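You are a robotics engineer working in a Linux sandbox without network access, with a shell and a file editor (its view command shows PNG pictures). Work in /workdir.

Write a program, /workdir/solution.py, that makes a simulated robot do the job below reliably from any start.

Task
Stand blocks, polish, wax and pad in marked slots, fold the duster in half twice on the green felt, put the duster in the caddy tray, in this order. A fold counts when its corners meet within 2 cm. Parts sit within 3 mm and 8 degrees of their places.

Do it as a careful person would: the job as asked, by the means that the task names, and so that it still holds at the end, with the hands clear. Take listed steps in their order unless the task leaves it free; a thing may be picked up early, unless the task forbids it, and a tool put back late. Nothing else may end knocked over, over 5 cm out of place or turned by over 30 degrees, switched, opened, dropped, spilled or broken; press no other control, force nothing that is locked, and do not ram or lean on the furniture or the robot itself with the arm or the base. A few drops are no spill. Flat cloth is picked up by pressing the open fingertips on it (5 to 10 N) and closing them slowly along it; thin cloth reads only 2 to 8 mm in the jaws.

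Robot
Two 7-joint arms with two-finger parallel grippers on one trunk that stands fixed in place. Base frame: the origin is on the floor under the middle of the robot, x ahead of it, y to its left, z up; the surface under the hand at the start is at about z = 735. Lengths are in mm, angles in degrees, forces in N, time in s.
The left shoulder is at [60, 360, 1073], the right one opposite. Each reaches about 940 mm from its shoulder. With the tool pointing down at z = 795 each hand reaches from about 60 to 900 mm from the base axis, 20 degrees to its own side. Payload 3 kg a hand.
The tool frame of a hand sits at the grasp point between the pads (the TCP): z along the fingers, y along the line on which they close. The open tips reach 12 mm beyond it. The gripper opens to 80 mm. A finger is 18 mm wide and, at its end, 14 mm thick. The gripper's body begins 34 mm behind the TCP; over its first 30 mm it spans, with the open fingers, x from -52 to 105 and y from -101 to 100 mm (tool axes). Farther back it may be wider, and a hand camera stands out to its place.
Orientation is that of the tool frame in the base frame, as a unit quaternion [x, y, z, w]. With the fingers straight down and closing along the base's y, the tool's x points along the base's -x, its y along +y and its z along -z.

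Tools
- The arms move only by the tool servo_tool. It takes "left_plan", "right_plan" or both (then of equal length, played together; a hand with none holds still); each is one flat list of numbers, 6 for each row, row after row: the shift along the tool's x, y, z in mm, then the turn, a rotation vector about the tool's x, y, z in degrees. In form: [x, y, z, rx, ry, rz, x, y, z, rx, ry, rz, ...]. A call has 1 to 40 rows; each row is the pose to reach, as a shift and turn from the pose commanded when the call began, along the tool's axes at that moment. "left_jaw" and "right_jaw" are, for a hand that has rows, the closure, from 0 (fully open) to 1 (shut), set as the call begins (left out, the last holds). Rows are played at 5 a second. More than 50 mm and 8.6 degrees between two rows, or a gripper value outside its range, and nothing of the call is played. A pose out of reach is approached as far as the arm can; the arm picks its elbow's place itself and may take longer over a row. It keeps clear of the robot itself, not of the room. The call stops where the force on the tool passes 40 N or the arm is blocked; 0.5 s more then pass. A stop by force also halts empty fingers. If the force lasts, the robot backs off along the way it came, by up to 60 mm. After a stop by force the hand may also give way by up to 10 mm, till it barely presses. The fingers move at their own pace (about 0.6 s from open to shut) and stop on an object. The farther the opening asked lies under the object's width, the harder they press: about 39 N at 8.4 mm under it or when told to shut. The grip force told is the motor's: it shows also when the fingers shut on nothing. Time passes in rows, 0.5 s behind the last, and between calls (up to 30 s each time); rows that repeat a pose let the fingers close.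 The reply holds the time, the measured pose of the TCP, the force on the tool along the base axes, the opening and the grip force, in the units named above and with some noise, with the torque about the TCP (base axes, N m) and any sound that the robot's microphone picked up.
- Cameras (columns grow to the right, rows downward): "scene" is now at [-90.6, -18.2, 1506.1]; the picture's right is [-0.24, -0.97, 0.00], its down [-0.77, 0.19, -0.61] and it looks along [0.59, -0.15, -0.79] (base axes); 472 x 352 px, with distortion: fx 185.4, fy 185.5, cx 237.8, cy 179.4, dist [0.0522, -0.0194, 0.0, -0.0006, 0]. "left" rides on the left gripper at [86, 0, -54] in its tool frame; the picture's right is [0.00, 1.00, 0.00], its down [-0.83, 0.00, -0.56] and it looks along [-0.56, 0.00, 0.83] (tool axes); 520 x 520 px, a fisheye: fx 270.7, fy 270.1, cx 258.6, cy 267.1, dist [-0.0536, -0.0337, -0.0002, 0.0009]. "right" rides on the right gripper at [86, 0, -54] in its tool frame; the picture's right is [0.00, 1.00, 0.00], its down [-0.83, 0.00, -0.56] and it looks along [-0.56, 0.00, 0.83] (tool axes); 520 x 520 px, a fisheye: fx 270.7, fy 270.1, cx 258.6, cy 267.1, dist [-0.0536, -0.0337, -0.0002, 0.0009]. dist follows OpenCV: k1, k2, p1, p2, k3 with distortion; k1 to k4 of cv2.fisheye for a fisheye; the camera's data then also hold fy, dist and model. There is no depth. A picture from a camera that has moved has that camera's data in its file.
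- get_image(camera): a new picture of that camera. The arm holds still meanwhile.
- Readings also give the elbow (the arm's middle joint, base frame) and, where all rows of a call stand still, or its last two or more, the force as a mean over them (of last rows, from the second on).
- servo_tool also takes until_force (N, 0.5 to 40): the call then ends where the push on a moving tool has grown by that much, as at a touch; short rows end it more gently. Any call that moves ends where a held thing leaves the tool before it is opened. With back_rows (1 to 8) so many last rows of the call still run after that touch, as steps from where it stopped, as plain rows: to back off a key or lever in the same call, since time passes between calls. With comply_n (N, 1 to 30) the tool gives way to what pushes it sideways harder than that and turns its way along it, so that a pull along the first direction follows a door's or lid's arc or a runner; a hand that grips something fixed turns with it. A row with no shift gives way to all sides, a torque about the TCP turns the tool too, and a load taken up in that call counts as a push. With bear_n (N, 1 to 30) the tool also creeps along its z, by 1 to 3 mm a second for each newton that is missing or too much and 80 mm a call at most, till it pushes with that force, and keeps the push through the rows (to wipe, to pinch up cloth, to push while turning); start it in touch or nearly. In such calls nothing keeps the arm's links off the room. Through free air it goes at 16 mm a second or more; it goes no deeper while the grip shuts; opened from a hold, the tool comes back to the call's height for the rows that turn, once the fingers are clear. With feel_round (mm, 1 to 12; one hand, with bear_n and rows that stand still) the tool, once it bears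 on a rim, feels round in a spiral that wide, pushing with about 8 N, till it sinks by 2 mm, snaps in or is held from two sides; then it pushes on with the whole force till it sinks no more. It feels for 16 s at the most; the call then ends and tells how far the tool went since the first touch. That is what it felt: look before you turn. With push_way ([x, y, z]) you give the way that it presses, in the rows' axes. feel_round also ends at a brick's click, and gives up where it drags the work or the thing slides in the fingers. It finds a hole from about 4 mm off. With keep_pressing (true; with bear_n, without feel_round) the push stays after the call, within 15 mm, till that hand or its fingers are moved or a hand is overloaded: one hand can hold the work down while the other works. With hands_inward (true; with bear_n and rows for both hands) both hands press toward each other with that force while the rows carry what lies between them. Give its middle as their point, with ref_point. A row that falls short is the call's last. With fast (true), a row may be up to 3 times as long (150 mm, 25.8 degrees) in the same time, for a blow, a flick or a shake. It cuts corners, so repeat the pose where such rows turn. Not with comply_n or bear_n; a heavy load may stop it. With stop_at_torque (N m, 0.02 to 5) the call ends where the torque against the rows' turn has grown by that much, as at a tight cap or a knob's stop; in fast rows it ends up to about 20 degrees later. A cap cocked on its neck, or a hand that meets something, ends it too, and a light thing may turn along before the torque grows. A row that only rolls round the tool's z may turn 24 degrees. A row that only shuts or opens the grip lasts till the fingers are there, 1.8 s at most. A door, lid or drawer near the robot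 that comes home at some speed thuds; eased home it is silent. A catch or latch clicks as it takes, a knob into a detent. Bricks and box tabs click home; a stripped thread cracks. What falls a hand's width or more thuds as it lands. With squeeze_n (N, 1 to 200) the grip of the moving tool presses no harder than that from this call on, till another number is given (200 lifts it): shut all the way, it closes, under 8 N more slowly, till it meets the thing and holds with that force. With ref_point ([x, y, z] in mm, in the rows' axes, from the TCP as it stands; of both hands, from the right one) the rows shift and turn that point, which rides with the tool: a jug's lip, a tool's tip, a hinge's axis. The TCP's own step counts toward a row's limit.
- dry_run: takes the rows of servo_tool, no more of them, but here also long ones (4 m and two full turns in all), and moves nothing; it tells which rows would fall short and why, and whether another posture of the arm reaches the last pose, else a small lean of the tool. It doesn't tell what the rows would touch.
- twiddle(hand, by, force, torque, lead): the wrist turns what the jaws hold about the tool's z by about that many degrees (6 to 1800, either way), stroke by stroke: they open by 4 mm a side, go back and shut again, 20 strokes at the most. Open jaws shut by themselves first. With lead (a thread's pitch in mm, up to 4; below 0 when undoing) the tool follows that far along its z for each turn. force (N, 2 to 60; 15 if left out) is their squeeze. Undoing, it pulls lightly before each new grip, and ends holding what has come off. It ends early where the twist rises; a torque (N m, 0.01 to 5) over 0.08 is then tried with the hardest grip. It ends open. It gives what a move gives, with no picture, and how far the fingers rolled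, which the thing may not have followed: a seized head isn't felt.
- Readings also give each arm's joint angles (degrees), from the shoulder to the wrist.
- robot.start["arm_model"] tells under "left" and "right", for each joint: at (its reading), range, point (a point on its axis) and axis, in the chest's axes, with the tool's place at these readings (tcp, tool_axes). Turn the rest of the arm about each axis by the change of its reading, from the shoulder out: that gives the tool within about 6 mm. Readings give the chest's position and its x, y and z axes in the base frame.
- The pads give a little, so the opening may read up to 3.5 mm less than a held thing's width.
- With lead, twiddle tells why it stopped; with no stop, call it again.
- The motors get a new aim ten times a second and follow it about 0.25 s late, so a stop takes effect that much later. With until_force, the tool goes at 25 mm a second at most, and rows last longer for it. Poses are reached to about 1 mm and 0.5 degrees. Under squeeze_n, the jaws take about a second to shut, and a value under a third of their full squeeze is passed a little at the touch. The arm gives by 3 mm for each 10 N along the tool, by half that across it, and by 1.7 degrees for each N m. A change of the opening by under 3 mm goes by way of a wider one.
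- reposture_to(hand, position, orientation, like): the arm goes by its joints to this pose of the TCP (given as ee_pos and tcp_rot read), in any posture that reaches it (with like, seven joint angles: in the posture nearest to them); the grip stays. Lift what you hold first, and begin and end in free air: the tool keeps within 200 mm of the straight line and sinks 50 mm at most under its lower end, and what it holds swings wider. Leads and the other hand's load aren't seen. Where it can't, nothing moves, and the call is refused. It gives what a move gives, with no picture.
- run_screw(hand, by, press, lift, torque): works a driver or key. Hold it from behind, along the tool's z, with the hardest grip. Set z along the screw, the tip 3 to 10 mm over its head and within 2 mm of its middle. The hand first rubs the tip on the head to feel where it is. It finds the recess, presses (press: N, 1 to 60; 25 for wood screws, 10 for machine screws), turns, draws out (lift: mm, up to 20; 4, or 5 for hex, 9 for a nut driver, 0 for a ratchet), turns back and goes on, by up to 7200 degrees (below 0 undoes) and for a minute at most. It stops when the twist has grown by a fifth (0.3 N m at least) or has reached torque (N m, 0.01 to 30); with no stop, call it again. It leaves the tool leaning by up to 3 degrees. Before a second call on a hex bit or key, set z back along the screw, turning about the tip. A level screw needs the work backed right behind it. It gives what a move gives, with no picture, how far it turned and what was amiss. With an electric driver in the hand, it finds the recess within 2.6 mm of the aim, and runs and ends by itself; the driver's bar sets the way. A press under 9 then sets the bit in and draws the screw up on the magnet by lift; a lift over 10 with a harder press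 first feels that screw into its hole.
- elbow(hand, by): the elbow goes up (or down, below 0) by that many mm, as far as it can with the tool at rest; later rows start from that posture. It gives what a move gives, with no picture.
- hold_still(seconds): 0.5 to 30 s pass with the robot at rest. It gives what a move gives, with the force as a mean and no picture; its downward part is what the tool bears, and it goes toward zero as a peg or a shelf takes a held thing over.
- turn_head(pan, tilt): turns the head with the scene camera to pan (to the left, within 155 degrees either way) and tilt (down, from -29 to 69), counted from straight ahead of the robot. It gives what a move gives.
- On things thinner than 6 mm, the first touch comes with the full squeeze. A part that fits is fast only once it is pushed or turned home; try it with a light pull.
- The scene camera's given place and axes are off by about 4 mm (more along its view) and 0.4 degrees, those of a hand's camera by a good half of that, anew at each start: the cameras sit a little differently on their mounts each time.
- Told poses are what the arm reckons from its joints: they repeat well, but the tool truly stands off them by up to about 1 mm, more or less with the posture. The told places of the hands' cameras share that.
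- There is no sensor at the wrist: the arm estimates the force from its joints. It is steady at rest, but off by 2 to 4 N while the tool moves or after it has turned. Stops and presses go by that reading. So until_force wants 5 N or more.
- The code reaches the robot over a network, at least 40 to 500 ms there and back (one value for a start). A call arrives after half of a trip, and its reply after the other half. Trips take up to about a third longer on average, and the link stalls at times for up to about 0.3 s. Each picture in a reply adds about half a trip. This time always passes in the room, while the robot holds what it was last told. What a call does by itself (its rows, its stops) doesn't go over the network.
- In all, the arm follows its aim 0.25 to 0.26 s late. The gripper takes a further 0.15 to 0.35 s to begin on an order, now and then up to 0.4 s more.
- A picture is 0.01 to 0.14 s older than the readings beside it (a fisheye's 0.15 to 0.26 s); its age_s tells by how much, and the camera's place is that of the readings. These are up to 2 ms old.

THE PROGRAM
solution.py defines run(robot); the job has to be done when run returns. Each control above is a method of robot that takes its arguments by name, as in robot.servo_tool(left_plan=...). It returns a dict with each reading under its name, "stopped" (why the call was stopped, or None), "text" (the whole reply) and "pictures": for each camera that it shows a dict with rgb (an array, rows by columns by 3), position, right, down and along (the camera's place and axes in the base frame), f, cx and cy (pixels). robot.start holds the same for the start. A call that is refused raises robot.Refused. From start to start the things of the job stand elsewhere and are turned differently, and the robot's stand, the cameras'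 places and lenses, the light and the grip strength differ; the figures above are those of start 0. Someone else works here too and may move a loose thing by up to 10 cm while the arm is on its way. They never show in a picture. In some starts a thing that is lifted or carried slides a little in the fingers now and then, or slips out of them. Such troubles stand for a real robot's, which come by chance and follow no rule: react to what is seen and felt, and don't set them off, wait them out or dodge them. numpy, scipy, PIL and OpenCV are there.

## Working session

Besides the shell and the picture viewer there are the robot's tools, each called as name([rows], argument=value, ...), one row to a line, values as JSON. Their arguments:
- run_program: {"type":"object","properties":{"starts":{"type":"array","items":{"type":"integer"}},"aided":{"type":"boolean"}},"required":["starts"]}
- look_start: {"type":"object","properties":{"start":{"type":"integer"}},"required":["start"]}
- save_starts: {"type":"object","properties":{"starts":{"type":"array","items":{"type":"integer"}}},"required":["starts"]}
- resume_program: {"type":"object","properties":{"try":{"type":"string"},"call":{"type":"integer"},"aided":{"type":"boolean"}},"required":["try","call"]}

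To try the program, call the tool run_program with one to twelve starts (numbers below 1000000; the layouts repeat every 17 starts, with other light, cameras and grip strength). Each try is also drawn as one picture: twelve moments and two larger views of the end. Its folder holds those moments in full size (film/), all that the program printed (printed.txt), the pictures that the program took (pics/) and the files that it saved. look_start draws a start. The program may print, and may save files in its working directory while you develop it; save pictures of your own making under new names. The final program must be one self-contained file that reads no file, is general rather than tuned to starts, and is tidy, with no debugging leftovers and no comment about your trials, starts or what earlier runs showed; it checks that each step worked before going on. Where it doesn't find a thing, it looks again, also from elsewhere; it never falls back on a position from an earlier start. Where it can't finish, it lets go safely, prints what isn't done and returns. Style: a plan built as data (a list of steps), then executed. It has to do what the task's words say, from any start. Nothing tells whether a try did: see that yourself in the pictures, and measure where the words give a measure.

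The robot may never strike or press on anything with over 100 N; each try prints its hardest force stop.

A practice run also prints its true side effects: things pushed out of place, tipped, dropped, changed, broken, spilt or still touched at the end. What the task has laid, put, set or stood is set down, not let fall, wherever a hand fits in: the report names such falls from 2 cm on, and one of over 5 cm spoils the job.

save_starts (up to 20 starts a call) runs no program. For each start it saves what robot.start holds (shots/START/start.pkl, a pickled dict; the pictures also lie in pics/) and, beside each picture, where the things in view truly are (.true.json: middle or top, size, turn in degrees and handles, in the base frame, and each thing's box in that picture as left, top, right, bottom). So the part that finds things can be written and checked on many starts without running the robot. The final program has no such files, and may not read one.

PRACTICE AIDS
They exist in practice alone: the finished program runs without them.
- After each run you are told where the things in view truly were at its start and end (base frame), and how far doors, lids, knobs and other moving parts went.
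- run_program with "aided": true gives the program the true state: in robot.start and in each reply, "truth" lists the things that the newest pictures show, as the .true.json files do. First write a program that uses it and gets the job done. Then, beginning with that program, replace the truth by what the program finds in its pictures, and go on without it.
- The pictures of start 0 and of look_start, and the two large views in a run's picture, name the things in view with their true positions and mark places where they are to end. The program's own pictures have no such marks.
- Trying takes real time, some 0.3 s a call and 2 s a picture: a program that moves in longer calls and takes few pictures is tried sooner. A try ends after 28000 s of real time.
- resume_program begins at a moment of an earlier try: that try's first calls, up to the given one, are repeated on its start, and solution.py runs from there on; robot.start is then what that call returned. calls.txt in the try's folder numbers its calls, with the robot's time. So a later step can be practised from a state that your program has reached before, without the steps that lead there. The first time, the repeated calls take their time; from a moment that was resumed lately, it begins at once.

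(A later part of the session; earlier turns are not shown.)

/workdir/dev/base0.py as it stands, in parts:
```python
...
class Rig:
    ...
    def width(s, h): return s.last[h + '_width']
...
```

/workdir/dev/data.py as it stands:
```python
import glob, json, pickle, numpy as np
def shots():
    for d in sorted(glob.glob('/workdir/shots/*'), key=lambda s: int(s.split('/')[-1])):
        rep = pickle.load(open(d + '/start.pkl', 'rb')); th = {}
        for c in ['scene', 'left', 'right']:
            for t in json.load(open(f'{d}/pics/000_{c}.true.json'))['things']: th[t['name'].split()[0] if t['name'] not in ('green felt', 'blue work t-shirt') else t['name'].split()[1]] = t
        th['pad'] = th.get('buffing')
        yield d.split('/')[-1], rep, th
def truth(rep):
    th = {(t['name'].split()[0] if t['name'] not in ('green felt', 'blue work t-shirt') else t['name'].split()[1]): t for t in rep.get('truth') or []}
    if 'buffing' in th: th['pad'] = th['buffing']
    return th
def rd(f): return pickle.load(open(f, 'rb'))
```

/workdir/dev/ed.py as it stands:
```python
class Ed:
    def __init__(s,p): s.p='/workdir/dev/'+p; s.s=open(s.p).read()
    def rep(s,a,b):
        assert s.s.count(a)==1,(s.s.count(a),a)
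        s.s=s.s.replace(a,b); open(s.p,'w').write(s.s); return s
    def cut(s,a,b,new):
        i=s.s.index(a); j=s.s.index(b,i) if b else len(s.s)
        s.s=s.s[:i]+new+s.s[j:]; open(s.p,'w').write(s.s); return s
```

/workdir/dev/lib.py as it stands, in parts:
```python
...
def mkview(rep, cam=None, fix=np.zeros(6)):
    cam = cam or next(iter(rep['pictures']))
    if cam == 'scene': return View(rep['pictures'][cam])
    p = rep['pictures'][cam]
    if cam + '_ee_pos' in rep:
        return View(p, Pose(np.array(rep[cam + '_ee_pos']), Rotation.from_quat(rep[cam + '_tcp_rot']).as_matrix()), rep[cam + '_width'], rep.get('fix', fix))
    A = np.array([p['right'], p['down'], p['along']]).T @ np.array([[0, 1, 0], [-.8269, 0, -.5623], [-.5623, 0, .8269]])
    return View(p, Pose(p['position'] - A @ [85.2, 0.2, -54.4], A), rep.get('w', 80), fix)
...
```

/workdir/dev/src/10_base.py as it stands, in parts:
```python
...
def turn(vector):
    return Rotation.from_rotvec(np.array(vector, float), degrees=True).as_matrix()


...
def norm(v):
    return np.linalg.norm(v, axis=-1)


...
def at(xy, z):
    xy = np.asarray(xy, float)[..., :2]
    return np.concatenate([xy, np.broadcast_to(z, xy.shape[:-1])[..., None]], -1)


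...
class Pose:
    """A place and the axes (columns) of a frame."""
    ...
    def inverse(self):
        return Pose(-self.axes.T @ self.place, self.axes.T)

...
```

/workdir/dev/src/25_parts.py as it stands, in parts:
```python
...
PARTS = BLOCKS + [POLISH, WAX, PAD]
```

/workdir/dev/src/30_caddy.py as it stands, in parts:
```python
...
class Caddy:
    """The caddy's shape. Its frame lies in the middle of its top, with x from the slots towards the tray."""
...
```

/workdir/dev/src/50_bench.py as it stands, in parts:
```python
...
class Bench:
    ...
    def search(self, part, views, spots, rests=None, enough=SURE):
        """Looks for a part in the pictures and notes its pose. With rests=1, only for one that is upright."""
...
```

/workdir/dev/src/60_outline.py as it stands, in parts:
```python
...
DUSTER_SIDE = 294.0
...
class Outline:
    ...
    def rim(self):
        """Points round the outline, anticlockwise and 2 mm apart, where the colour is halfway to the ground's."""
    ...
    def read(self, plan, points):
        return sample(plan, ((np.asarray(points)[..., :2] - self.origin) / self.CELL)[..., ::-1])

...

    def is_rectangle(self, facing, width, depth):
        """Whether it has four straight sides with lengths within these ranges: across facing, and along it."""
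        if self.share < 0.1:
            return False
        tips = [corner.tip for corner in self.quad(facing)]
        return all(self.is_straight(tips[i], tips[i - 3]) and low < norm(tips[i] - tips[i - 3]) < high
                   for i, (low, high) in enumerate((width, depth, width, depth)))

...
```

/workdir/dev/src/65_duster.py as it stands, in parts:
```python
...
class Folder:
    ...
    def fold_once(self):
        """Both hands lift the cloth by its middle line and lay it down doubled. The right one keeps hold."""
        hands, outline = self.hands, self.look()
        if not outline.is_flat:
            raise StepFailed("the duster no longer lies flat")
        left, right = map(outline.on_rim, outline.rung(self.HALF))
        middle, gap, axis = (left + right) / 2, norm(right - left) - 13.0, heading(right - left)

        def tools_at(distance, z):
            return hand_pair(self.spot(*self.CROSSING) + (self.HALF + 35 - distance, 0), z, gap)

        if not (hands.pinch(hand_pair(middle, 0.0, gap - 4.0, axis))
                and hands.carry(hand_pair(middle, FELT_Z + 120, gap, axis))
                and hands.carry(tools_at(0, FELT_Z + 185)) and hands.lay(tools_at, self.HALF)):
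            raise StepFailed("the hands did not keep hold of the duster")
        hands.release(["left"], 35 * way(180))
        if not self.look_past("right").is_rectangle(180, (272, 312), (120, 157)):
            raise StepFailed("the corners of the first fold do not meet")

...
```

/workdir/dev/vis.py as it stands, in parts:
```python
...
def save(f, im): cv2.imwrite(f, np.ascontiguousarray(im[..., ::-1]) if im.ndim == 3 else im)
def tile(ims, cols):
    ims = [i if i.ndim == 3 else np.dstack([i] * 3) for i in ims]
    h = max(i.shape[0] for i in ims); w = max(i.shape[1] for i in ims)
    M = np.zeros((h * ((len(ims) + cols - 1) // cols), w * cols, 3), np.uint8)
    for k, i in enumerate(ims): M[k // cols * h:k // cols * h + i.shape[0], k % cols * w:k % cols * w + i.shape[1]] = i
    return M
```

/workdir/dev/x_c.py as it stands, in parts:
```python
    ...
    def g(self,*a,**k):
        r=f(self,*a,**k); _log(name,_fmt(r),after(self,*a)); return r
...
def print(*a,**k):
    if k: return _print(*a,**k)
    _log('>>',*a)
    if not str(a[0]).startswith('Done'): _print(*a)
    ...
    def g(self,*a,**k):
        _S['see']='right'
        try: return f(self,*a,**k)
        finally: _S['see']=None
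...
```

```bash
cd /workdir/dev; python3 - <<'E'
from ed import Ed
Ed('src/60_outline.py').cut('    def is_rectangle(',None,'''    def is_rectangle(self, width, length, filled):
        """Whether the smallest rectangle round it has sides within these ranges and is filled by that share."""
        if self.share < 0.1:
            return False
        short, long = sorted(cv2.minAreaRect(self.rim.astype(np.float32))[1])
        return (width[0] < short < width[1] and length[0] < long < length[1]
                and self.share * DUSTER_SIDE ** 2 > filled * short * long)

    @property
    def is_halved(self):
        return self.is_rectangle((138, 155), (285, 309), 0.92)

    @property
    def is_quartered(self):
        return self.is_rectangle((138, 160), (138, 161), 0.945)
''')
Ed('src/65_duster.py').rep('.is_rectangle(180, (272, 312), (120, 157))','.is_halved')
E
cd ../runs/080_start61; cut -c1-200 log.txt | sed -E 's/ [0-9]+s w[0-9]+\]/]/' | awk -F'[][]' '$2>70 && $2<175' | head -70
```

```text
[72] recheck (orange block, V) -> None P([411.  228.7 735.4] [ -0.9  -1.1 108.3]) TRUE [409.0, 230.0, 765.0] yaw -162.0 tilt 0
[72] recheck (polish, V) -> None P([377.6 147.3 735.2] [-0.  -0.3  0.4]) TRUE [376.0, 149.0, 782.0] yaw 29.0 tilt 0
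[72] recheck (wax, V) -> None P([453.9 147.  734.7] [0.  0.6 0.3]) TRUE [452.0, 148.0, 762.0] yaw 79.0 tilt 0
[72] recheck (green block, V) -> None P([360.7 226.5 735.2] [ -0.1  -0.6 107.6]) TRUE [359.0, 227.0, 765.0] yaw 18.0 tilt 0
[75] pick (orange block, G(right w50 False foot [ 0.5 -0.4 47.7] up [-0.   0.2])) -> True TRUE [410.0, 229.0, 765.0] yaw -162.0 tilt 0
[76] can_reach (right, P([438.3  12.4 784.7] [  46.1 -174.    -0.4])) -> True 
[77] carry (orange block, G(right w50 False foot [ 0.5 -0.4 47.7] up [-0.   0.2]), P([438.3  12.4 784.7] [  46.1 -174.    -0.4])) -> True TRUE [437.0, 12.0, 781.0] yaw -150.0 tilt 0
[79]    stop: row 5 (right hand): touch [] [439.  13. 785.] 49.5/43N
[81] set_aside (orange block, G(right w50 False foot [ 0.5 -0.4 47.7] up [-0.   0.2])) -> None TRUE [438.0, 13.0, 767.0] yaw -151.0 tilt 0
[83] unwind (right, None) -> None [-2.7, -22.6, 2.6, 149.5, 1.3, 53.0, -1.0]
[85] recheck (polish, V) -> None P([377.  147.2 735.4] [-0.1 -0.3  0.5]) TRUE [376.0, 149.0, 782.0] yaw 29.0 tilt 0
[85] recheck (wax, V) -> None P([452.5 147.1 734.5] [-0.8  0.6  1. ]) TRUE [452.0, 148.0, 762.0] yaw 79.0 tilt 0
[85] recheck (green block, V) -> None P([359.8 226.5 735.1] [  0.6  -0.5 107.6]) TRUE [359.0, 227.0, 765.0] yaw 18.0 tilt 0
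[88] pick (green block, G(right w20 True foot [-10.1   0.   47.3] up [12.1  0.1])) -> True TRUE [359.0, 228.0, 765.0] yaw 18.0 tilt 0
[90] carry (green block, G(right w20 True foot [-10.1   0.   47.3] up [12.1  0.1]), P([ 341.8 -483.8  816.8] [  -0.2 -167.8   -0.1])) -> True TRUE [344.0, -484.0, 827.0] yaw -90.0 tilt 0
[91] measure_hold (green block, G(right w20 True foot [-12.3  -1.1  47.3] up [12.1  0.2]), V) -> True TRUE [344.0, -484.0, 827.0] yaw -90.0 tilt 0
[91] track_caddy (V, (arr)) -> True P([ 492.4 -436.8  769.1] [ 0.1  0.  -0.1])
[93] measure_hold (green block, G(right w20 True foot [-12.3  -0.6  47.3] up [11.9 -0.2]), V) -> True TRUE [341.0, -483.0, 809.0] yaw -90.0 tilt 1
[93] track_caddy (V, (arr)) -> True P([ 492.5 -436.7  768.9] [ 0.1  0.  -0.1])
[96]    stop: row 14 (right hand): touch [] [ 340. -483.  792.] 19.6/42N
[96] try_slot (green block, G(right w20 True foot [-12.3  -0.6  47.3] up [11.9 -0.2]), (0, 0)) -> True TRUE [342.0, -483.0, 773.0] yaw -91.0 tilt 1
[101] track_caddy (V) -> True P([ 492.8 -437.1  769. ] [ 0.1  0.  -0.1])
[101] check_seated (green block, V) -> None P([ 342.2 -483.7  743.1] [ 0.1  0.  -0.1]) TRUE [342.0, -483.0, 773.0] yaw -91.0 tilt 0
[103] recheck (orange block, V) -> None P([439.   12.3 737.2] [  0.    0.7 120. ]) TRUE [438.0, 13.0, 767.0] yaw -151.0 tilt 0
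[106] pick (orange block, G(right w20 True foot [-10.3  -0.2  47. ] up [11.8 -0. ])) -> True TRUE [439.0, 13.0, 767.0] yaw -150.0 tilt 0
[107] carry (orange block, G(right w20 True foot [-10.3  -0.2  47. ] up [11.8 -0. ]), P([ 342.  -436.6  817.2] [  -0.5 -168.    -0.1])) -> True TRUE [333.0, -436.0, 820.0] yaw -91.0 tilt 0
[108] measure_hold (orange block, G(right w20 True foot [-5.2 -0.5 62.3] up [12.5 -0.1]), V) -> True TRUE [333.0, -436.0, 820.0] yaw -91.0 tilt 0
[108] track_caddy (V, (arr)) -> True P([ 492.9 -436.6  769.1] [ 0.  -0.  -0.1])
[109] carry (orange block, G(right w20 True foot [-5.2 -0.5 62.3] up [12.5 -0.1]), P([ 350.9 -436.   840. ] [  -0.6 -167.4    0. ])) -> True TRUE [342.0, -436.0, 822.0] yaw -90.0 tilt 1
[111] measure_hold (orange block, G(right w20 True foot [-4.1 -0.1 62.3] up [12.  -0.3]), V) -> True TRUE [342.0, -436.0, 808.0] yaw -91.0 tilt 0
[111] track_caddy (V, (arr)) -> True P([ 492.6 -436.6  769.1] [ 0.1 -0.  -0.1])
[117]    stop: row 13 (right hand): touch [] [ 352. -436.  804.] 19.1/42N
[117] try_slot (orange block, G(right w20 True foot [-4.1 -0.1 62.3] up [12.  -0.3]), (0, 0)) -> True TRUE [343.0, -436.0, 773.0] yaw -90.0 tilt 0
[122] track_caddy (V) -> True P([ 492.4 -437.   768.7] [ 0.  -0.  -0.1])
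[122] check_seated (orange block, V) -> None P([ 341.9 -436.8  742.7] [ 0.  -0.  -0.1]) TRUE [342.0, -436.0, 773.0] yaw -90.0 tilt 0
[124] recheck (blue block, V) -> None P([ 363.7 -530.7  763. ] [ -0.  -39.5  -0.8]) TRUE [342.0, -530.0, 773.0] yaw -90.0 tilt 0
[127] pick (blue block, G(right w20 False foot [-33.1   0.1  34.9] up [46.4  0. ])) -> True TRUE [342.0, -530.0, 773.0] yaw -90.0 tilt 1
[128] can_reach (right, P([ 356.9 -198.2  784.2] [  -0.  -125.9   -0. ])) -> True 
[129] carry (blue block, G(right w20 False foot [-33.1   0.1  34.9] up [46.4  0. ]), P([ 356.9 -198.2  784.2] [  -0.  -125.9   -0. ])) -> True TRUE [336.0, -198.0, 775.0] yaw -89.0 tilt 40
[131]    stop: row 2 (right hand): touch [] [ 356. -198.  800.] 19.1/42N
[133] set_aside (blue block, G(right w20 False foot [-33.1   0.1  34.9] up [46.4  0. ])) -> None TRUE [369.0, -197.0, 762.0] yaw -90.0 tilt 90
[135] recheck (blue block, V) -> None P([ 358.7 -198.1  736.9] [-0.1 -0.9 -0.3]) TRUE [369.0, -197.0, 762.0] yaw -90.0 tilt 90
[138] pick (blue block, G(right w20 True foot [-0.2  0.7 47.9] up [0. 0.])) -> True TRUE [369.0, -198.0, 762.0] yaw -90.0 tilt 90
[139] carry (blue block, G(right w20 True foot [-0.2  0.7 47.9] up [0. 0.]), P([ 341.6 -531.5  816.5] [ -0. 180.   0.])) -> True TRUE [353.0, -531.0, 836.0] yaw -89.0 tilt 90
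[140] measure_hold (blue block, G(right w20 True foot [-12.9  -0.5  56.6] up [ 4.7 -0.2]), V) -> True TRUE [353.0, -531.0, 836.0] yaw -89.0 tilt 90
[140] track_caddy (V, (arr)) -> True P([ 492.7 -436.6  769. ] [ 0.   0.1 -0.1])
[141] carry (blue block, G(right w20 True foot [-12.9  -0.5  56.6] up [ 4.7 -0.2]), P([ 333.9 -529.9  835.6] [   1.1 -175.2    0.3])) -> True TRUE [343.0, -530.0, 825.0] yaw -89.0 tilt 95
[143] measure_hold (blue block, G(right w20 True foot [-13.   -0.2  56.6] up [ 4.2 -0.4]), V) -> True TRUE [343.0, -529.0, 812.0] yaw -88.0 tilt 95
[143] track_caddy (V, (arr)) -> True P([ 492.6 -436.8  769.1] [ 0.   0.  -0.1])
[149]    stop: row 8 (right hand): touch [] [ 332. -530.  820.] 19.1/42N
[150]    stop: row 3 (right hand): touch [] [ 333. -530.  820.] 19.1/42N
[151]    stop: row 3 (right hand): touch [] [ 333. -531.  819.] 19.1/42N
[151] try_slot (blue block, G(right w20 True foot [-13.   -0.2  56.6] up [ 4.2 -0.4]), (0, 0)) -> False TRUE [342.0, -531.0, 796.0] yaw -89.0 tilt 93
[153] measure_hold (blue block, G(right w20 True foot [-13.3  -0.   56.6] up [ 4.6 -0.7]), V) -> True TRUE [342.0, -530.0, 812.0] yaw -89.0 tilt 94
[153] track_caddy (V, (arr)) -> True P([ 492.9 -436.8  769. ] [ 0.  0. -0.])
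[159]    stop: row 7 (right hand): touch [] [ 334. -530.  820.] 19.1/42N
[160]    stop: row 3 (right hand): touch [] [ 334. -531.  820.] 19.1/43N
[161]    stop: row 3 (right hand): touch [] [ 334. -531.  819.] 19.1/42N
[161] try_slot (blue block, G(right w20 True foot [-13.3  -0.   56.6] up [ 4.6 -0.7]), (0, 0)) -> False TRUE [343.0, -531.0, 796.0] yaw -88.0 tilt 93
[163] measure_hold (blue block, G(right w20 True foot [-13.4  -0.   56.6] up [ 4.8 -0.8]), V) -> True TRUE [342.0, -530.0, 812.0] yaw -89.0 tilt 94
[163] track_caddy (V, (arr)) -> True P([ 492.7 -436.9  769.2] [ 0.  0. -0.])
[165]    stop: row 9 (right hand): touch [] [ 333. -530.  819.] 19.1/42N
[166]    stop: row 3 (right hand): touch [] [ 334. -530.  819.] 19.1/42N
[167]    stop: row 3 (right hand): touch [] [ 333. -530.  819.] 19.1/42N
[167] try_slot (blue block, G(right w20 True foot [-13.4  -0.   56.6] up [ 4.8 -0.8]), (1.00, 0.60)) -> False TRUE [343.0, -530.0, 796.0] yaw -89.0 tilt 93
[169] measure_hold (blue block, G(right w20 True foot [-13.8   0.2  56.6] up [ 5. -1.]), V) -> True TRUE [342.0, -530.0, 812.0] yaw -89.0 tilt 94
[169] track_caddy (V, (arr)) -> True P([ 492.7 -436.9  769. ] [ 0.  0. -0.])
```

```bash
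cd /workdir/runs/080_start61; cut -c1-200 log.txt | sed -E 's/ [0-9]+s w[0-9]+\]/]/' | awk -F'[][]' '$2<71' | grep -i "blue\|survey\|track\|caddy"; echo; cut -c1-200 log.txt | sed -E 's/ [0-9]+s w[0-9]+\]/]/' | awk -F'[][]' '$2>175' | grep -v "touch\|track_caddy\|measure_hold\|try_slot\|carry\|can_reach" | head -60; ls | grep pkl | head -30 | tr '\n' ' '
```

```text
[7] measure_caddy () -> True (P([ 468. -108.  737.] [0. 0. 0.]), P([ 492.8 -436.5  769. ] [ 0.   0.  -0.1]), [ 2.3 -1.   1.4 -0.1  0.  -0. ])
[7] measure_caddy True ('ERR', [468.0, -108.0], [2.317, -0.988, 1.427, -0.093, 0.009, -0.037])
[7] >> Done: find the felt and the caddy.
[14] search (blue block, (V, V, V), arr, 1, 0.50) -> None P([397.8  34.5 737. ] [ 0.   0.  30.8]) TRUE [398.0, 36.0, 767.0] yaw -60.0 tilt 0
[14] survey () -> None 
[21] track_caddy (V, (arr)) -> True P([ 492.5 -436.6  768.9] [ 0.1  0.  -0. ])
[32] track_caddy (V) -> True P([ 492.4 -436.9  768.7] [ 0.1  0.  -0. ])
[34] recheck (blue block, V) -> None P([398.6  35.3 737.3] [ 0.1 -0.4 29.9]) TRUE [398.0, 36.0, 767.0] yaw -60.0 tilt 0
[37] pick (blue block, G(right w20 True foot [-0.  -1.2 47.6] up [0.2 0.3])) -> True TRUE [398.0, 36.0, 767.0] yaw -60.0 tilt 0
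[40] carry (blue block, G(right w20 True foot [-0.  -1.2 47.6] up [0.2 0.3]), P([ 341.9 -529.8  816.4] [  -0.4 -179.8   -0.5])) -> False TRUE [342.0, -530.0, 773.0] yaw -90.0 tilt 0
[48] search (blue block, (V, V, V), arr, 1, 0.50) -> None None TRUE [342.0, -530.0, 773.0] yaw -90.0 tilt 0
[48] search (blue block, (V, V, V), arr, None, 0.42) -> None None TRUE [342.0, -530.0, 773.0] yaw -90.0 tilt 0
[52] search (blue block, (V, V, V, V, V), arr, 1, 0.50) -> None None TRUE [342.0, -530.0, 773.0] yaw -90.0 tilt 0
[52] search (blue block, (V, V, V, V, V), arr, None, 0.42) -> None P([ 343.  -537.2  752.8] [-10.5  -1.2   0.5]) TRUE [342.0, -530.0, 773.0] yaw -90.0 tilt 0
[52] survey () -> None 
[54] search (blue block, (V), arr) -> None P([ 362.9 -530.6  763.2] [ -0.8 -39.1  -1.9]) TRUE [342.0, -530.0, 773.0] yaw -90.0 tilt 0
[54] recheck (blue block, V) -> None P([ 362.9 -530.6  763.2] [ -0.8 -39.1  -1.9]) TRUE [342.0, -530.0, 773.0] yaw -90.0 tilt 0
[54] pick (blue block, G(right w20 True foot [ 0.  0. 48.] up [0. 0.])) -> False TRUE [342.0, -530.0, 773.0] yaw -90.0 tilt 0
[62] track_caddy (V, (arr)) -> True P([ 492.9 -436.9  768.7] [ 0.   0.  -0.1])
[70] track_caddy (V) -> True P([ 492.3 -437.   768.4] [-0.   0.  -0.1])

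[204] set_aside (blue block, G(right w20 True foot [-14.7   0.1  56.6] up [ 5.9 -1.1])) -> None TRUE [406.0, -198.0, 762.0] yaw -89.0 tilt 90
[206] recheck (blue block, V) -> None P([ 401.3 -198.2  737.3] [-0.2  1.4  0.8]) TRUE [406.0, -198.0, 762.0] yaw -89.0 tilt 90
[209] pick (blue block, G(right w20 True foot [ 0.4  0.1 48. ] up [-0.2  0.2])) -> True TRUE [407.0, -198.0, 762.0] yaw -89.0 tilt 90
[266] set_aside (blue block, G(right w20 True foot [-5.7  1.6 60.2] up [ 4.1 -1.8])) -> None TRUE [408.0, -199.0, 762.0] yaw -91.0 tilt 90
[268] unwind (right, None) -> None [-2.9, -22.2, 2.9, 149.2, 1.4, 53.3, -1.1]
[270] recheck (blue block, V) -> None P([ 403.3 -199.1  737.3] [ 0.   1.  -1.3]) TRUE [408.0, -199.0, 762.0] yaw -91.0 tilt 90
[273] pick (blue block, G(right w20 True foot [-0.8 -0.8 48.3] up [0.5 0.2])) -> True TRUE [408.0, -199.0, 762.0] yaw -91.0 tilt 90
[326] set_aside (blue block, G(right w20 True foot [-6.8 -0.4 55.9] up [ 7.1 -0.6])) -> None TRUE [379.0, -198.0, 762.0] yaw -89.0 tilt 90
[328] recheck (blue block, V) -> None P([ 373.6 -198.4  737.2] [-0.1  1.   1.1]) TRUE [379.0, -198.0, 762.0] yaw -89.0 tilt 90
[331] pick (blue block, G(right w20 True foot [ 0.  -0.4 47.6] up [-0.1  0.2])) -> True TRUE [379.0, -198.0, 762.0] yaw -89.0 tilt 90
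[393] set_aside (blue block, G(right w20 True foot [-5.9 -0.2 56.2] up [ 6.2 -0.7])) -> None TRUE [409.0, -197.0, 762.0] yaw -89.0 tilt 90
[395] recheck (blue block, V) -> None P([ 403.7 -198.   737.2] [-0.1  1.   1. ]) TRUE [409.0, -197.0, 762.0] yaw -89.0 tilt 90
[398] pick (blue block, G(right w20 True foot [ 0.2 -0.6 48. ] up [-0.   0.2])) -> True TRUE [409.0, -197.0, 762.0] yaw -89.0 tilt 90
[463] set_aside (blue block, G(right w20 True foot [-4.9 -3.3 56. ] up [6.2 2.1])) -> None TRUE [410.0, -196.0, 762.0] yaw -88.0 tilt 90
[465] recheck (blue block, V) -> None P([ 405.1 -196.5  737.3] [-0.2  1.   2.5]) TRUE [410.0, -196.0, 762.0] yaw -88.0 tilt 90
[468] pick (blue block, G(right w20 True foot [-0.1  1.1 47.8] up [ 0.1 -0.5])) -> True TRUE [410.0, -197.0, 762.0] yaw -87.0 tilt 90
[527] set_aside (blue block, G(right w20 True foot [-6.1 -0.2 55.8] up [ 6.6 -0.9])) -> None TRUE [409.0, -198.0, 762.0] yaw -89.0 tilt 90
[529] recheck (blue block, V) -> None P([ 404.2 -198.6  737.2] [-0.1  1.1  1.4]) TRUE [409.0, -198.0, 762.0] yaw -89.0 tilt 90
[532] pick (blue block, G(right w20 True foot [-0.7  0.6 48. ] up [0.1 0. ])) -> True TRUE [409.0, -199.0, 762.0] yaw -87.0 tilt 90
[587] set_aside (blue block, G(right w20 True foot [-7.4 -3.1 56.1] up [7.1 2. ])) -> None TRUE [409.0, -195.0, 762.0] yaw -87.0 tilt 90
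[589] unwind (right, None) -> None [-2.9, -22.6, 2.8, 149.5, 1.5, 52.9, -1.4]
[591] recheck (blue block, V) -> None P([ 403.8 -195.8  737.1] [-0.1  0.6  2.3]) TRUE [409.0, -195.0, 762.0] yaw -87.0 tilt 90
[594] pick (blue block, G(right w20 True foot [ 0.6  0.5 47.6] up [-0.1 -0.1])) -> True TRUE [409.0, -196.0, 762.0] yaw -87.0 tilt 90
[646]    stop: row 27 (right hand): LEFT [] [ 410. -202.  808.] 0.0/33N [-12 -21 -14 150  -6  50 -22] [  3  10  19 154  -4  22  25]
[648] set_aside (blue block, G(right w20 True foot [-4.8 -0.8 55.6] up [ 6.  -0.4])) -> None TRUE [406.0, -273.0, 762.0] yaw -86.0 tilt 90
[656] search (blue block, (V, V, V), arr, 1, 0.50) -> None None TRUE [406.0, -273.0, 762.0] yaw -86.0 tilt 90
[656] search (polish, (V, V, V), arr, 1, 0.50) -> None P([376.1 146.2 735. ] [0. 0. 0.]) TRUE [376.0, 149.0, 782.0] yaw 29.0 tilt 0
[656] search (wax, (V, V, V), arr, 1, 0.50) -> None P([451.3 146.9 735. ] [0. 0. 0.]) TRUE [452.0, 148.0, 762.0] yaw 79.0 tilt 0
[656] search (pad, (V, V, V), arr, 1, 0.50) -> None P([555.8 -81.1 737. ] [ 0.  0. -0.]) TRUE [557.0, -80.0, 775.0] yaw 86.0 tilt 0
[656] search (blue block, (V, V, V), arr, None, 0.42) -> None P([ 375.4 -275.7  762. ] [-2.4 90.   2.4]) TRUE [406.0, -273.0, 762.0] yaw -86.0 tilt 90
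[656] survey () -> None 
[659] tell_ends (blue block) -> None P([ 375.4 -275.7  762. ] [-2.4 90.   2.4]) TRUE [406.0, -273.0, 762.0] yaw -86.0 tilt 90
[663] recheck (blue block, V) -> None P([ 375.9 -275.2  762.2] [-2.6 89.6  2.6]) TRUE [406.0, -273.0, 762.0] yaw -86.0 tilt 90
[666] pick (blue block, G(right w20 False foot [28.4 -0.1 39.3] up [-41.5  -0.1])) -> True TRUE [406.0, -273.0, 762.0] yaw -87.0 tilt 90
[672] set_aside (blue block, G(right w20 False foot [28.4 -0.1 39.3] up [-41.5  -0.1])) -> None TRUE [478.0, -203.0, 767.0] yaw -89.0 tilt 0
[674] unwind (right, None) -> None [-2.9, -22.6, 2.8, 149.5, 1.3, 52.8, -1.0]
[676] recheck (blue block, V) -> None P([ 498.8 -202.3  737. ] [ 0.3 -0.7 -0.3]) TRUE [478.0, -203.0, 767.0] yaw -89.0 tilt 0
[679] pick (blue block, G(right w20 True foot [ 0.8 -0.3 47.8] up [0.1 0.2])) -> True TRUE [478.0, -203.0, 767.0] yaw -89.0 tilt 0
[695] check_seated (blue block, V) -> None P([ 342.4 -530.6  742.6] [ 0.1  0.1 -0. ]) TRUE [343.0, -530.0, 773.0] yaw -90.0 tilt 0
[695] >> Done: stand the sanding blocks in their slots.
[697] recheck (polish, V) -> None P([377.  148.  735.1] [ 0.4 -0.  -0. ]) TRUE [376.0, 149.0, 782.0] yaw 29.0 tilt 0
[697] recheck (wax, V) -> None P([453.3 147.7 734.7] [ 0.6 -0.3  0. ]) TRUE [452.0, 148.0, 762.0] yaw 79.0 tilt 0
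[700] pick (polish, G(right w36 True foot [-0.1  0.9 64.2] up [-0.1 -0.4])) -> True TRUE [377.0, 149.0, 782.0] yaw 29.0 tilt 0
[709] check_seated (polish, V) -> None None TRUE [404.0, -360.0, 806.0] yaw 25.0 tilt 27
[716] search (polish, (V, V, V), arr, 1, 0.50) -> None None TRUE [404.0, -360.0, 806.0] yaw 25.0 tilt 27
[716] search (wax, (V, V, V), arr, 1, 0.50) -> None P([451.2 146.9 735. ] [0. 0. 0.]) TRUE [452.0, 148.0, 762.0] yaw 79.0 tilt 0
[716] search (pad, (V, V, V), arr, 1, 0.50) -> None P([555.9 -80.8 737. ] [0. 0. 0.]) TRUE [557.0, -80.0, 775.0] yaw 86.0 tilt 0
[716] search (polish, (V, V, V), arr, None, 0.42) -> None None TRUE [404.0, -360.0, 806.0] yaw 25.0 tilt 27
[720] search (polish, (V, V, V, V, V), arr, 1, 0.50) -> None None TRUE [404.0, -360.0, 806.0] yaw 25.0 tilt 27
[720] search (polish, (V, V, V, V, V), arr, None, 0.42) -> None None TRUE [404.0, -360.0, 806.0] yaw 25.0 tilt 27
[727] search (polish, (V, V, V, V, V, V, V, V), arr, 1, 0.50) -> None None TRUE [404.0, -360.0, 806.0] yaw 25.0 tilt 27
[727] search (polish, (V, V, V, V, V, V, V, V), arr, None, 0.25) -> None P([ 193.4 -498.4  720.2] [  73.6    7.1 -128.8]) TRUE [404.0, -360.0, 806.0] yaw 25.0 tilt 27
[727] survey () -> None 
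[727] >> Failed to stand the polish in its slot: no hand can get at the polish.
[728] >> Failed to stand the polish in its slot: no hand can get at the polish.
[728] >> Failed to stand the polish in its slot: no hand can get at the polish.
[728] >> Failed to stand the polish in its slot: no hand can get at the polish.
[728] >> Failed to stand the polish in its slot: no hand can get at the polish.
[728] >> Failed to stand the polish in its slot: no hand can get at the polish.
[728] >> Failed to stand the polish in its slot: no hand can get at the polish.
p003_right_view_from.pkl p005_right_view_from.pkl p007_right_view_from.pkl p009_left_view_from.pkl p011_left_view_from.pkl p014_right_view_from.pkl p016_right_pick.pkl p021_right_sight.pkl p032_right_insert.pkl p034_right_pick.pkl p042_left_view_from.pkl p044_left_view_from.pkl p048_right_view_from.pkl p050_right_view_from.pkl p052_right_view_from.pkl p054_right_pick.pkl p056_right_pick.pkl p062_right_sight.pkl p070_right_insert.pkl p072_right_pick.pkl p085_right_pick.pkl p091_right_sight.pkl p093_right_sight.pkl p101_right_insert.pkl p103_right_pick.pkl p108_right_sight.pkl p111_right_sight.pkl p122_right_insert.pkl p124_right_pick.pkl p135_right_pick.pkl 
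```

```bash
cd /workdir/runs; cat ../dev/sl.sh; cat ../dev/x_drop.py | head -40; python3 - <<'E'
import glob,re
for d in sorted(glob.glob('/workdir/runs/0*')):
    try: L=open(d+'/log.txt').read().split('\n')
    except: continue
    if int(d.split('/')[-1][:3])<10: continue
    for i,l in enumerate(L):
        if 'LEFT' in l or 'left the tool' in l:
            nxt=[m for m in L[i:i+6] if re.search(r'\] (carry|set_aside|try_slot) \(',m)]
            if not nxt: continue
            part=re.search(r'\] \w+ \((\w+)',nxt[0]).group(1)
            s=[m for m in L[i:i+30] if '] search (%s'%part in m or 'check_seated (%s'%part in m]
            print(d.split('/')[-1],l.split()[0][1:],part,re.search(r'\[ ?([-\d. ]+)\] [\d.]+/',l).group(1).replace('.','') if re.search(r'\[ ?([-\d. ]+)\] [\d.]+/',l) else '', (s[0] if s else nxt[0]).split('TRUE')[-1].replace('.0',''))
E
```

```text
#!/bin/bash
# short log
grep -v "track_caddy\|touch \[\]\|survey ()\|measure_hold\|measure_caddy\|carry.*> True\|check_seated.*None P" /workdir/runs/$1/log.txt | awk -F'[[ ]' -v a=${2:-0} -v b=${3:-9999} '$2>=a && $2<=b' | sed -E 's/ [0-9]+s w[0-9]+\]/]/; s/ block//g; s/\(V(, V)*\), arr, //; s/-> None//; s/\.[0-9]+//g; s/  +/ /g; s/\[ /[/g; s/left the tool.*/left/; s/foot \[[^]]*\] //' | sed -E "s/out of reach, approached as far as the arm can: row [0-9]+ .row [0-9]+: //; s/stopped in row [0-9]+ //; s/.the readings are from after the stop.//" | cut -c1-150 | uniq -f1 -w40
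_carry = Stander.carry; _done = set()
def _dropper(self, part, grasp, goal):
    arms, h = self.arms, grasp.hand
    rng = np.random.default_rng(int(abs(arms.pose(h).place).sum() * 10))
    if part not in _done and grasp.final and goal.place[1] < self.bench.felt.place[1] - 200:
        _done.add(part); mode = rng.choice(['tip', 'caddy', 'none'], p=[.5, .3, .2] if part in BLOCKS else [.6, .4, 0])
        if mode == 'tip':
            o = np.vstack([self.bench.duster, *self.bench.clouds().values()])
            sp = max(self.bench.felt(at(rng.uniform(-90, 90, (5, 2)), 0)), key=lambda p: norm((o - p)[:, :2]).min())
            if not _carry(self, part, grasp, tool_pose(sp, rng.uniform(-40, 130)) @ Pose(np.zeros(3), turn((rng.choice([-33, 33]), 0, 0) if part in BLOCKS and rng.random() < .7 else (0, 58, 0)))): return False
        elif mode == 'caddy':
            if not _carry(self, part, grasp, Pose(self.bench.caddy((rng.uniform(-130, -50), rng.uniform(-40, 120), 0)), goal.axes)): return False
        if mode != 'none':
            arms.grip([h], 80); arms.let_go(h); _log('DROPPED', part.name, mode); return False
    return _carry(self, part, grasp, goal)
Stander.carry = _dropper
010_start1 176 G  [176 352s w454] carry (G(right w40 True foot [-0.3 -0.7 46.2] up [0.1 0.3]), P([ 470.1 -514.6  840.2] [ 127.1 -127.1   -0.2])) -> False 
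010_start16 175 G  [175 291s w393] carry (G(right w44 True foot [ 1.2 -0.2 44.4] up [-0.8 -0.1]), P([ 521.  -386.3  838.5] [-126.3  127.4    0.8])) -> False 
010_start4 22 G  [22 48s w88] carry (G(left w50 False foot [-1.2 -0.4 47.7] up [2.1 0.3]), P([464.5 -43.9 784.7] [  -0.5 -177.9   -0.5])) -> False 
010_start4 48 G  [48 100s w148] carry (G(right w20 True foot [-1.2  0.1 48.4] up [1.  0.2]), P([554.4 -74.2 785.5] [155.3 -89.7   1.2])) -> False 
010_start8 43 G  [43 78s w130] carry (G(left w50 False foot [-1.5 -0.2 47.6] up [1.2 0.1]), P([ 443.5 -185.8  784.6] [   0.  -178.8   -0.1])) -> False 
055_start12 35 orange 363  50 854  [333, 85, 745] yaw -147 tilt 90
060_start41 116 polish 513 -65 812  [512, 11, 784] yaw -84 tilt 0
080_start52 122 polish 484  -1 813  [480, 75, 784] yaw 14 tilt 0
080_start56 116 polish 567  62 812  [585, 72, 755] yaw -63 tilt 90
080_start57 222 wax 554 -283  832  [568, -213, 764] yaw -161 tilt 0
080_start59 110 polish 534 -397  855  [551, -288, 755] yaw -1 tilt 90
080_start61 40 blue 342 -529  857  [342, -530, 773] yaw -90 tilt 0
080_start61 646 blue 410 -202  808  [406, -273, 762] yaw -86 tilt 90
080_start62 149 pad 508 -128  795  [506, -53, 775] yaw -80 tilt 0
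080_start63 72 green 463 -411  840  [464, -341, 767] yaw 135 tilt 2
080_start63 86 purple 344 -393  838  [405, -354, 760] yaw 89 tilt 90
```

```bash
cd /workdir/runs/080_start61; cut -c1-230 log.txt | awk -F'[[ ]' '$2>=700 && $2<=709'; sed -n 698,712p calls.txt | cut -c1-220; cd ../../dev; python3 - <<'E'
from lib import *
import glob
ims=[]
for s,n in [(61,709),(61,720),(61,718),(63,94),(63,96),(56,124)]:
    fs=sorted(glob.glob('/workdir/runs/080_start%d/p*.pkl'%s)); f=min(fs,key=lambda f:abs(int(f.split('/')[-1][1:4])-n)); print(f)
    ims.append(mkview(rd(f)).rgb[60:480,40:480])
save('/tmp/m.png',tile(ims,3))
E
```

```text
[700 1014s w1400] pick (polish, G(right w36 True foot [-0.1  0.9 64.2] up [-0.1 -0.4])) -> True TRUE [377.0, 149.0, 782.0] yaw 29.0 tilt 0
[701 1021s w1411] carry (polish, G(right w36 True foot [-0.1  0.9 64.2] up [-0.1 -0.4]), P([ 422.1 -359.   833. ] [-127.   127.1   -0.2])) -> True TRUE [422.0, -357.0, 837.0] yaw 29.0 tilt 1
[702 1021s w1412] measure_hold (polish, G(right w36 True foot [-0.8  0.9 64.2] up [ 0.2 -0.9]), V) -> True TRUE [422.0, -357.0, 837.0] yaw 29.0 tilt 1
[702 1021s w1412] track_caddy (V, (arr)) -> True P([ 492.6 -436.7  769. ] [ 0.  0. -0.])
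[704 1026s w1420]    stop: row 14 (right hand): touch [] [ 422. -359.  807.] 35.4/12N
[704 1026s w1420] try_slot (polish, G(right w36 True foot [-0.8  0.9 64.2] up [ 0.2 -0.9]), (0, 0)) -> True TRUE [422.0, -358.0, 790.0] yaw 30.0 tilt 0
[709 1031s w1427] track_caddy (V) -> True P([ 492.8 -436.9  768.8] [ 0. -0.  0.])
[709 1031s w1427] check_seated (polish, V) -> None None TRUE [404.0, -360.0, 806.0] yaw 25.0 tilt 27
698 1008.6 s servo_tool
699 1012.0 s servo_tool
700 1014.0 s servo_tool
701 1021.2 s servo_tool
702 1021.3 s get_image
703 1022.8 s servo_tool
704 1026.3 s servo_tool
705 1027.5 s servo_tool
706 1028.5 s servo_tool
707 1029.7 s servo_tool
708 1031.1 s servo_tool
709 1031.2 s get_image
710 1033.8 s servo_tool
711 1033.9 s get_image
712 1035.8 s servo_tool
/workdir/runs/080_start61/p709_right_insert.pkl
/workdir/runs/080_start61/p720_right_view_from.pkl
/workdir/runs/080_start61/p718_right_view_from.pkl
/workdir/runs/080_start63/p094_right_view_from.pkl
/workdir/runs/080_start63/p096_right_view_from.pkl
/workdir/runs/080_start56/p122_left_view_from.pkl
```

View /tmp/m.png

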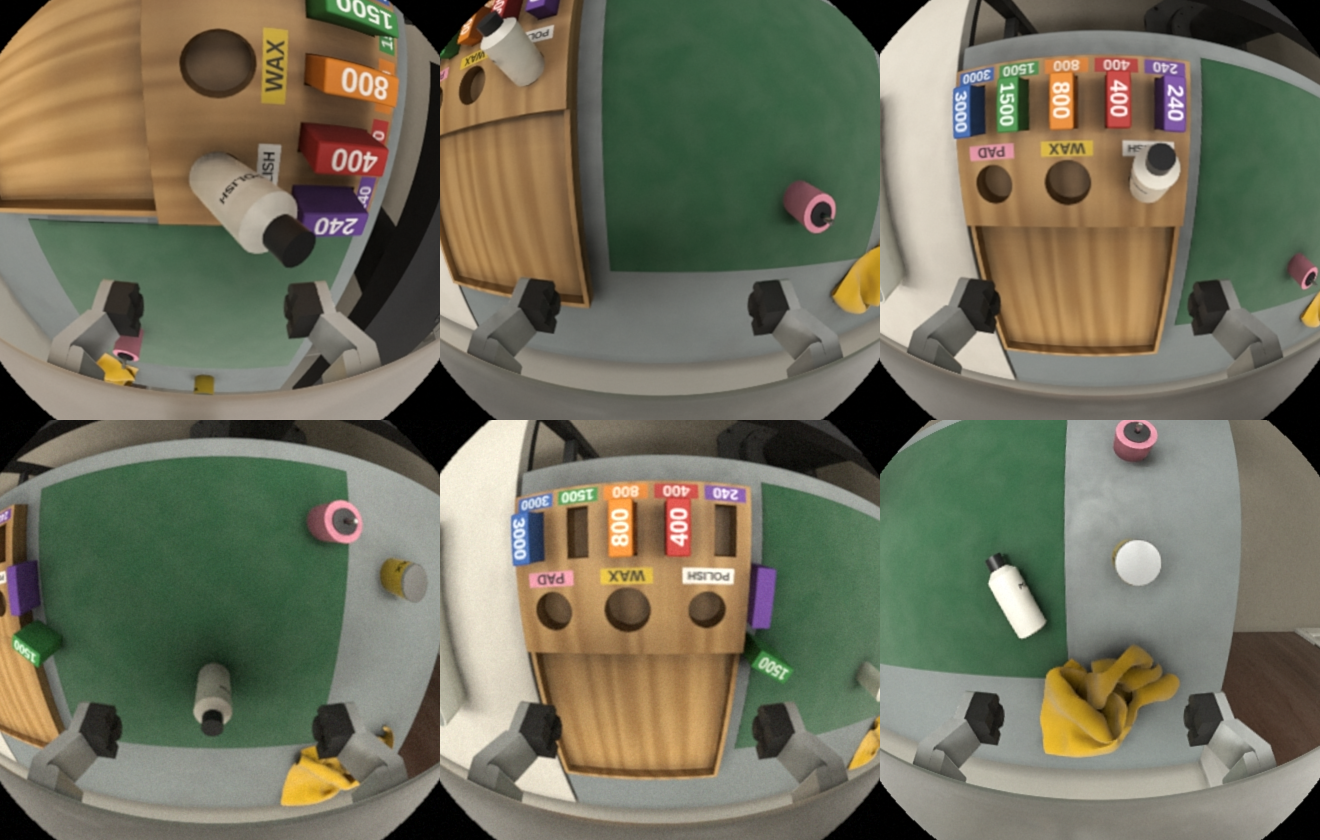

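```bash
cd /workdir/dev; nproc; cat > sets.py <<'E'
"""collects runs of survey pictures in which a part is tumbled or on the caddy"""
from lib import *
import glob,re,pickle,sys
out=[]
for d in sorted(glob.glob('/workdir/runs/*')):
    k=int(d.split('/')[-1][:3])
    try: L=open(d+'/log.txt').read()
    except: continue
    m=re.search(r'measure_caddy \(\) -> True \(P\(\[(.*?)\] \[(.*?)\]\), P\(\[(.*?)\] \[(.*?)\]\)',L)
    if not m: continue
    fp,fr,cp,cr=[np.array(g.split(),float) for g in m.groups()]
    fs={int(f.split('/')[-1][1:].split('_')[0]):f for f in glob.glob(d+'/p*.pkl')}
    for n in [int(x) for x in re.findall(r'\[(\d+) \d+s w\d+\] survey',L)][1:]:
        ns=[]
        for j in sorted(fs,reverse=True):
            if j>n: continue
            if 'view_from' not in fs[j] or (ns and ns[-1]-j>6) or len(ns)==8 or (ns and re.search(r'\[%d \d+s w\d+\] survey'%j,L)): break
            ns.append(j)
        th={}
        for j in ns[::-1]: th.update(truth(rd(fs[j])))
        C=Pose(cp,turn(cr)); odd=[]; seated=[]
        for p,sl in zip(PARTS,Caddy.SLOTS+[h for h,_ in Caddy.HOLES]):
            t=th.get(p.name.split()[0])
            if not t: continue
            loc=C.inverse(t['centre'])
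            if norm(loc-at(sl,p.height/2-26))<5 and t['tilt']<5: seated.append(p.name)
            elif t['tilt']>8 or (abs(loc[:2])<Caddy.SIZE/2).all(): odd.append((p.name,t['centre'],t['tilt'],t['yaw']))
        for o in odd:
            if out and any(q['dir']==d and q['odd'][:2]==o[:2] and len(q['files'])>=len(ns) for q in out): continue
            out.append(dict(dir=d,n=n,files=[fs[j] for j in ns[::-1]],odd=o,seated=seated,felt=(fp,fr),caddy=(cp,cr)))
            if sys.argv[1:]: print(len(out)-1,d[14:],n,len(ns),o)
pickle.dump(out,open('/tmp/sets.pkl','wb')); print(len(out))
E
python3 sets.py 1
```

```text
2
0 006_start28 98 8 ('red block', [627.0, -6.0, 747.0], 90, -30.0)
1 006_start33 218 3 ('polish', [538.0, 5.0, 928.0], 15, 74.0)
2 010_start4 30 3 ('purple block', [397.0, -4.0, 747.0], 90, 173.0)
3 010_start8 51 3 ('red block', [371.0, -58.0, 746.0], 95, 0.0)
4 010_start8 86 3 ('red block', [433.0, -92.0, 747.0], 90, -47.0)
5 010_start8 120 3 ('red block', [448.0, -95.0, 747.0], 90, -179.0)
6 012_start4 29 3 ('green block', [400.0, -267.0, 747.0], 90, -92.0)
7 012_start4 48 3 ('red block', [428.0, -98.0, 747.0], 90, -28.0)
8 012_start4 126 5 ('red block', [428.0, -98.0, 747.0], 90, -28.0)
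9 012_start4 126 5 ('orange block', [549.0, -194.0, 747.0], 90, -15.0)
10 012_start4 126 5 ('green block', [400.0, -267.0, 747.0], 90, -92.0)
11 012_start4 374 8 ('polish', [349.0, -424.0, 821.0], 90, 178.0)
12 012_start7 33 5 ('green block', [421.0, -382.0, 799.0], 0, -90.0)
13 012_start7 124 8 ('green block', [473.0, -381.0, 788.0], 60, -94.0)
14 012_start7 124 8 ('blue block', [514.0, -129.0, 762.0], 90, 165.0)
15 012_start7 201 5 ('green block', [473.0, -405.0, 779.0], 90, -26.0)
16 012_start7 255 8 ('polish', [559.0, -138.0, 755.0], 90, -31.0)
17 012_start8 46 3 ('green block', [487.0, -216.0, 762.0], 90, 125.0)
18 012_start8 107 8 ('purple block', [592.0, -538.0, 765.0], 90, -171.0)
19 012_start8 107 8 ('green block', [487.0, -216.0, 762.0], 90, 125.0)
20 055_start12 44 3 ('orange block', [333.0, 85.0, 745.0], 90, -147.0)
21 080_start56 138 8 ('polish', [585.0, 72.0, 755.0], 90, -63.0)
22 080_start59 129 8 ('polish', [551.0, -288.0, 755.0], 90, -1.0)
23 080_start61 656 3 ('blue block', [406.0, -273.0, 762.0], 90, -86.0)
24 080_start61 727 8 ('polish', [404.0, -360.0, 806.0], 27, 25.0)
25 080_start63 98 5 ('purple block', [405.0, -354.0, 760.0], 90, 89.0)
26
```

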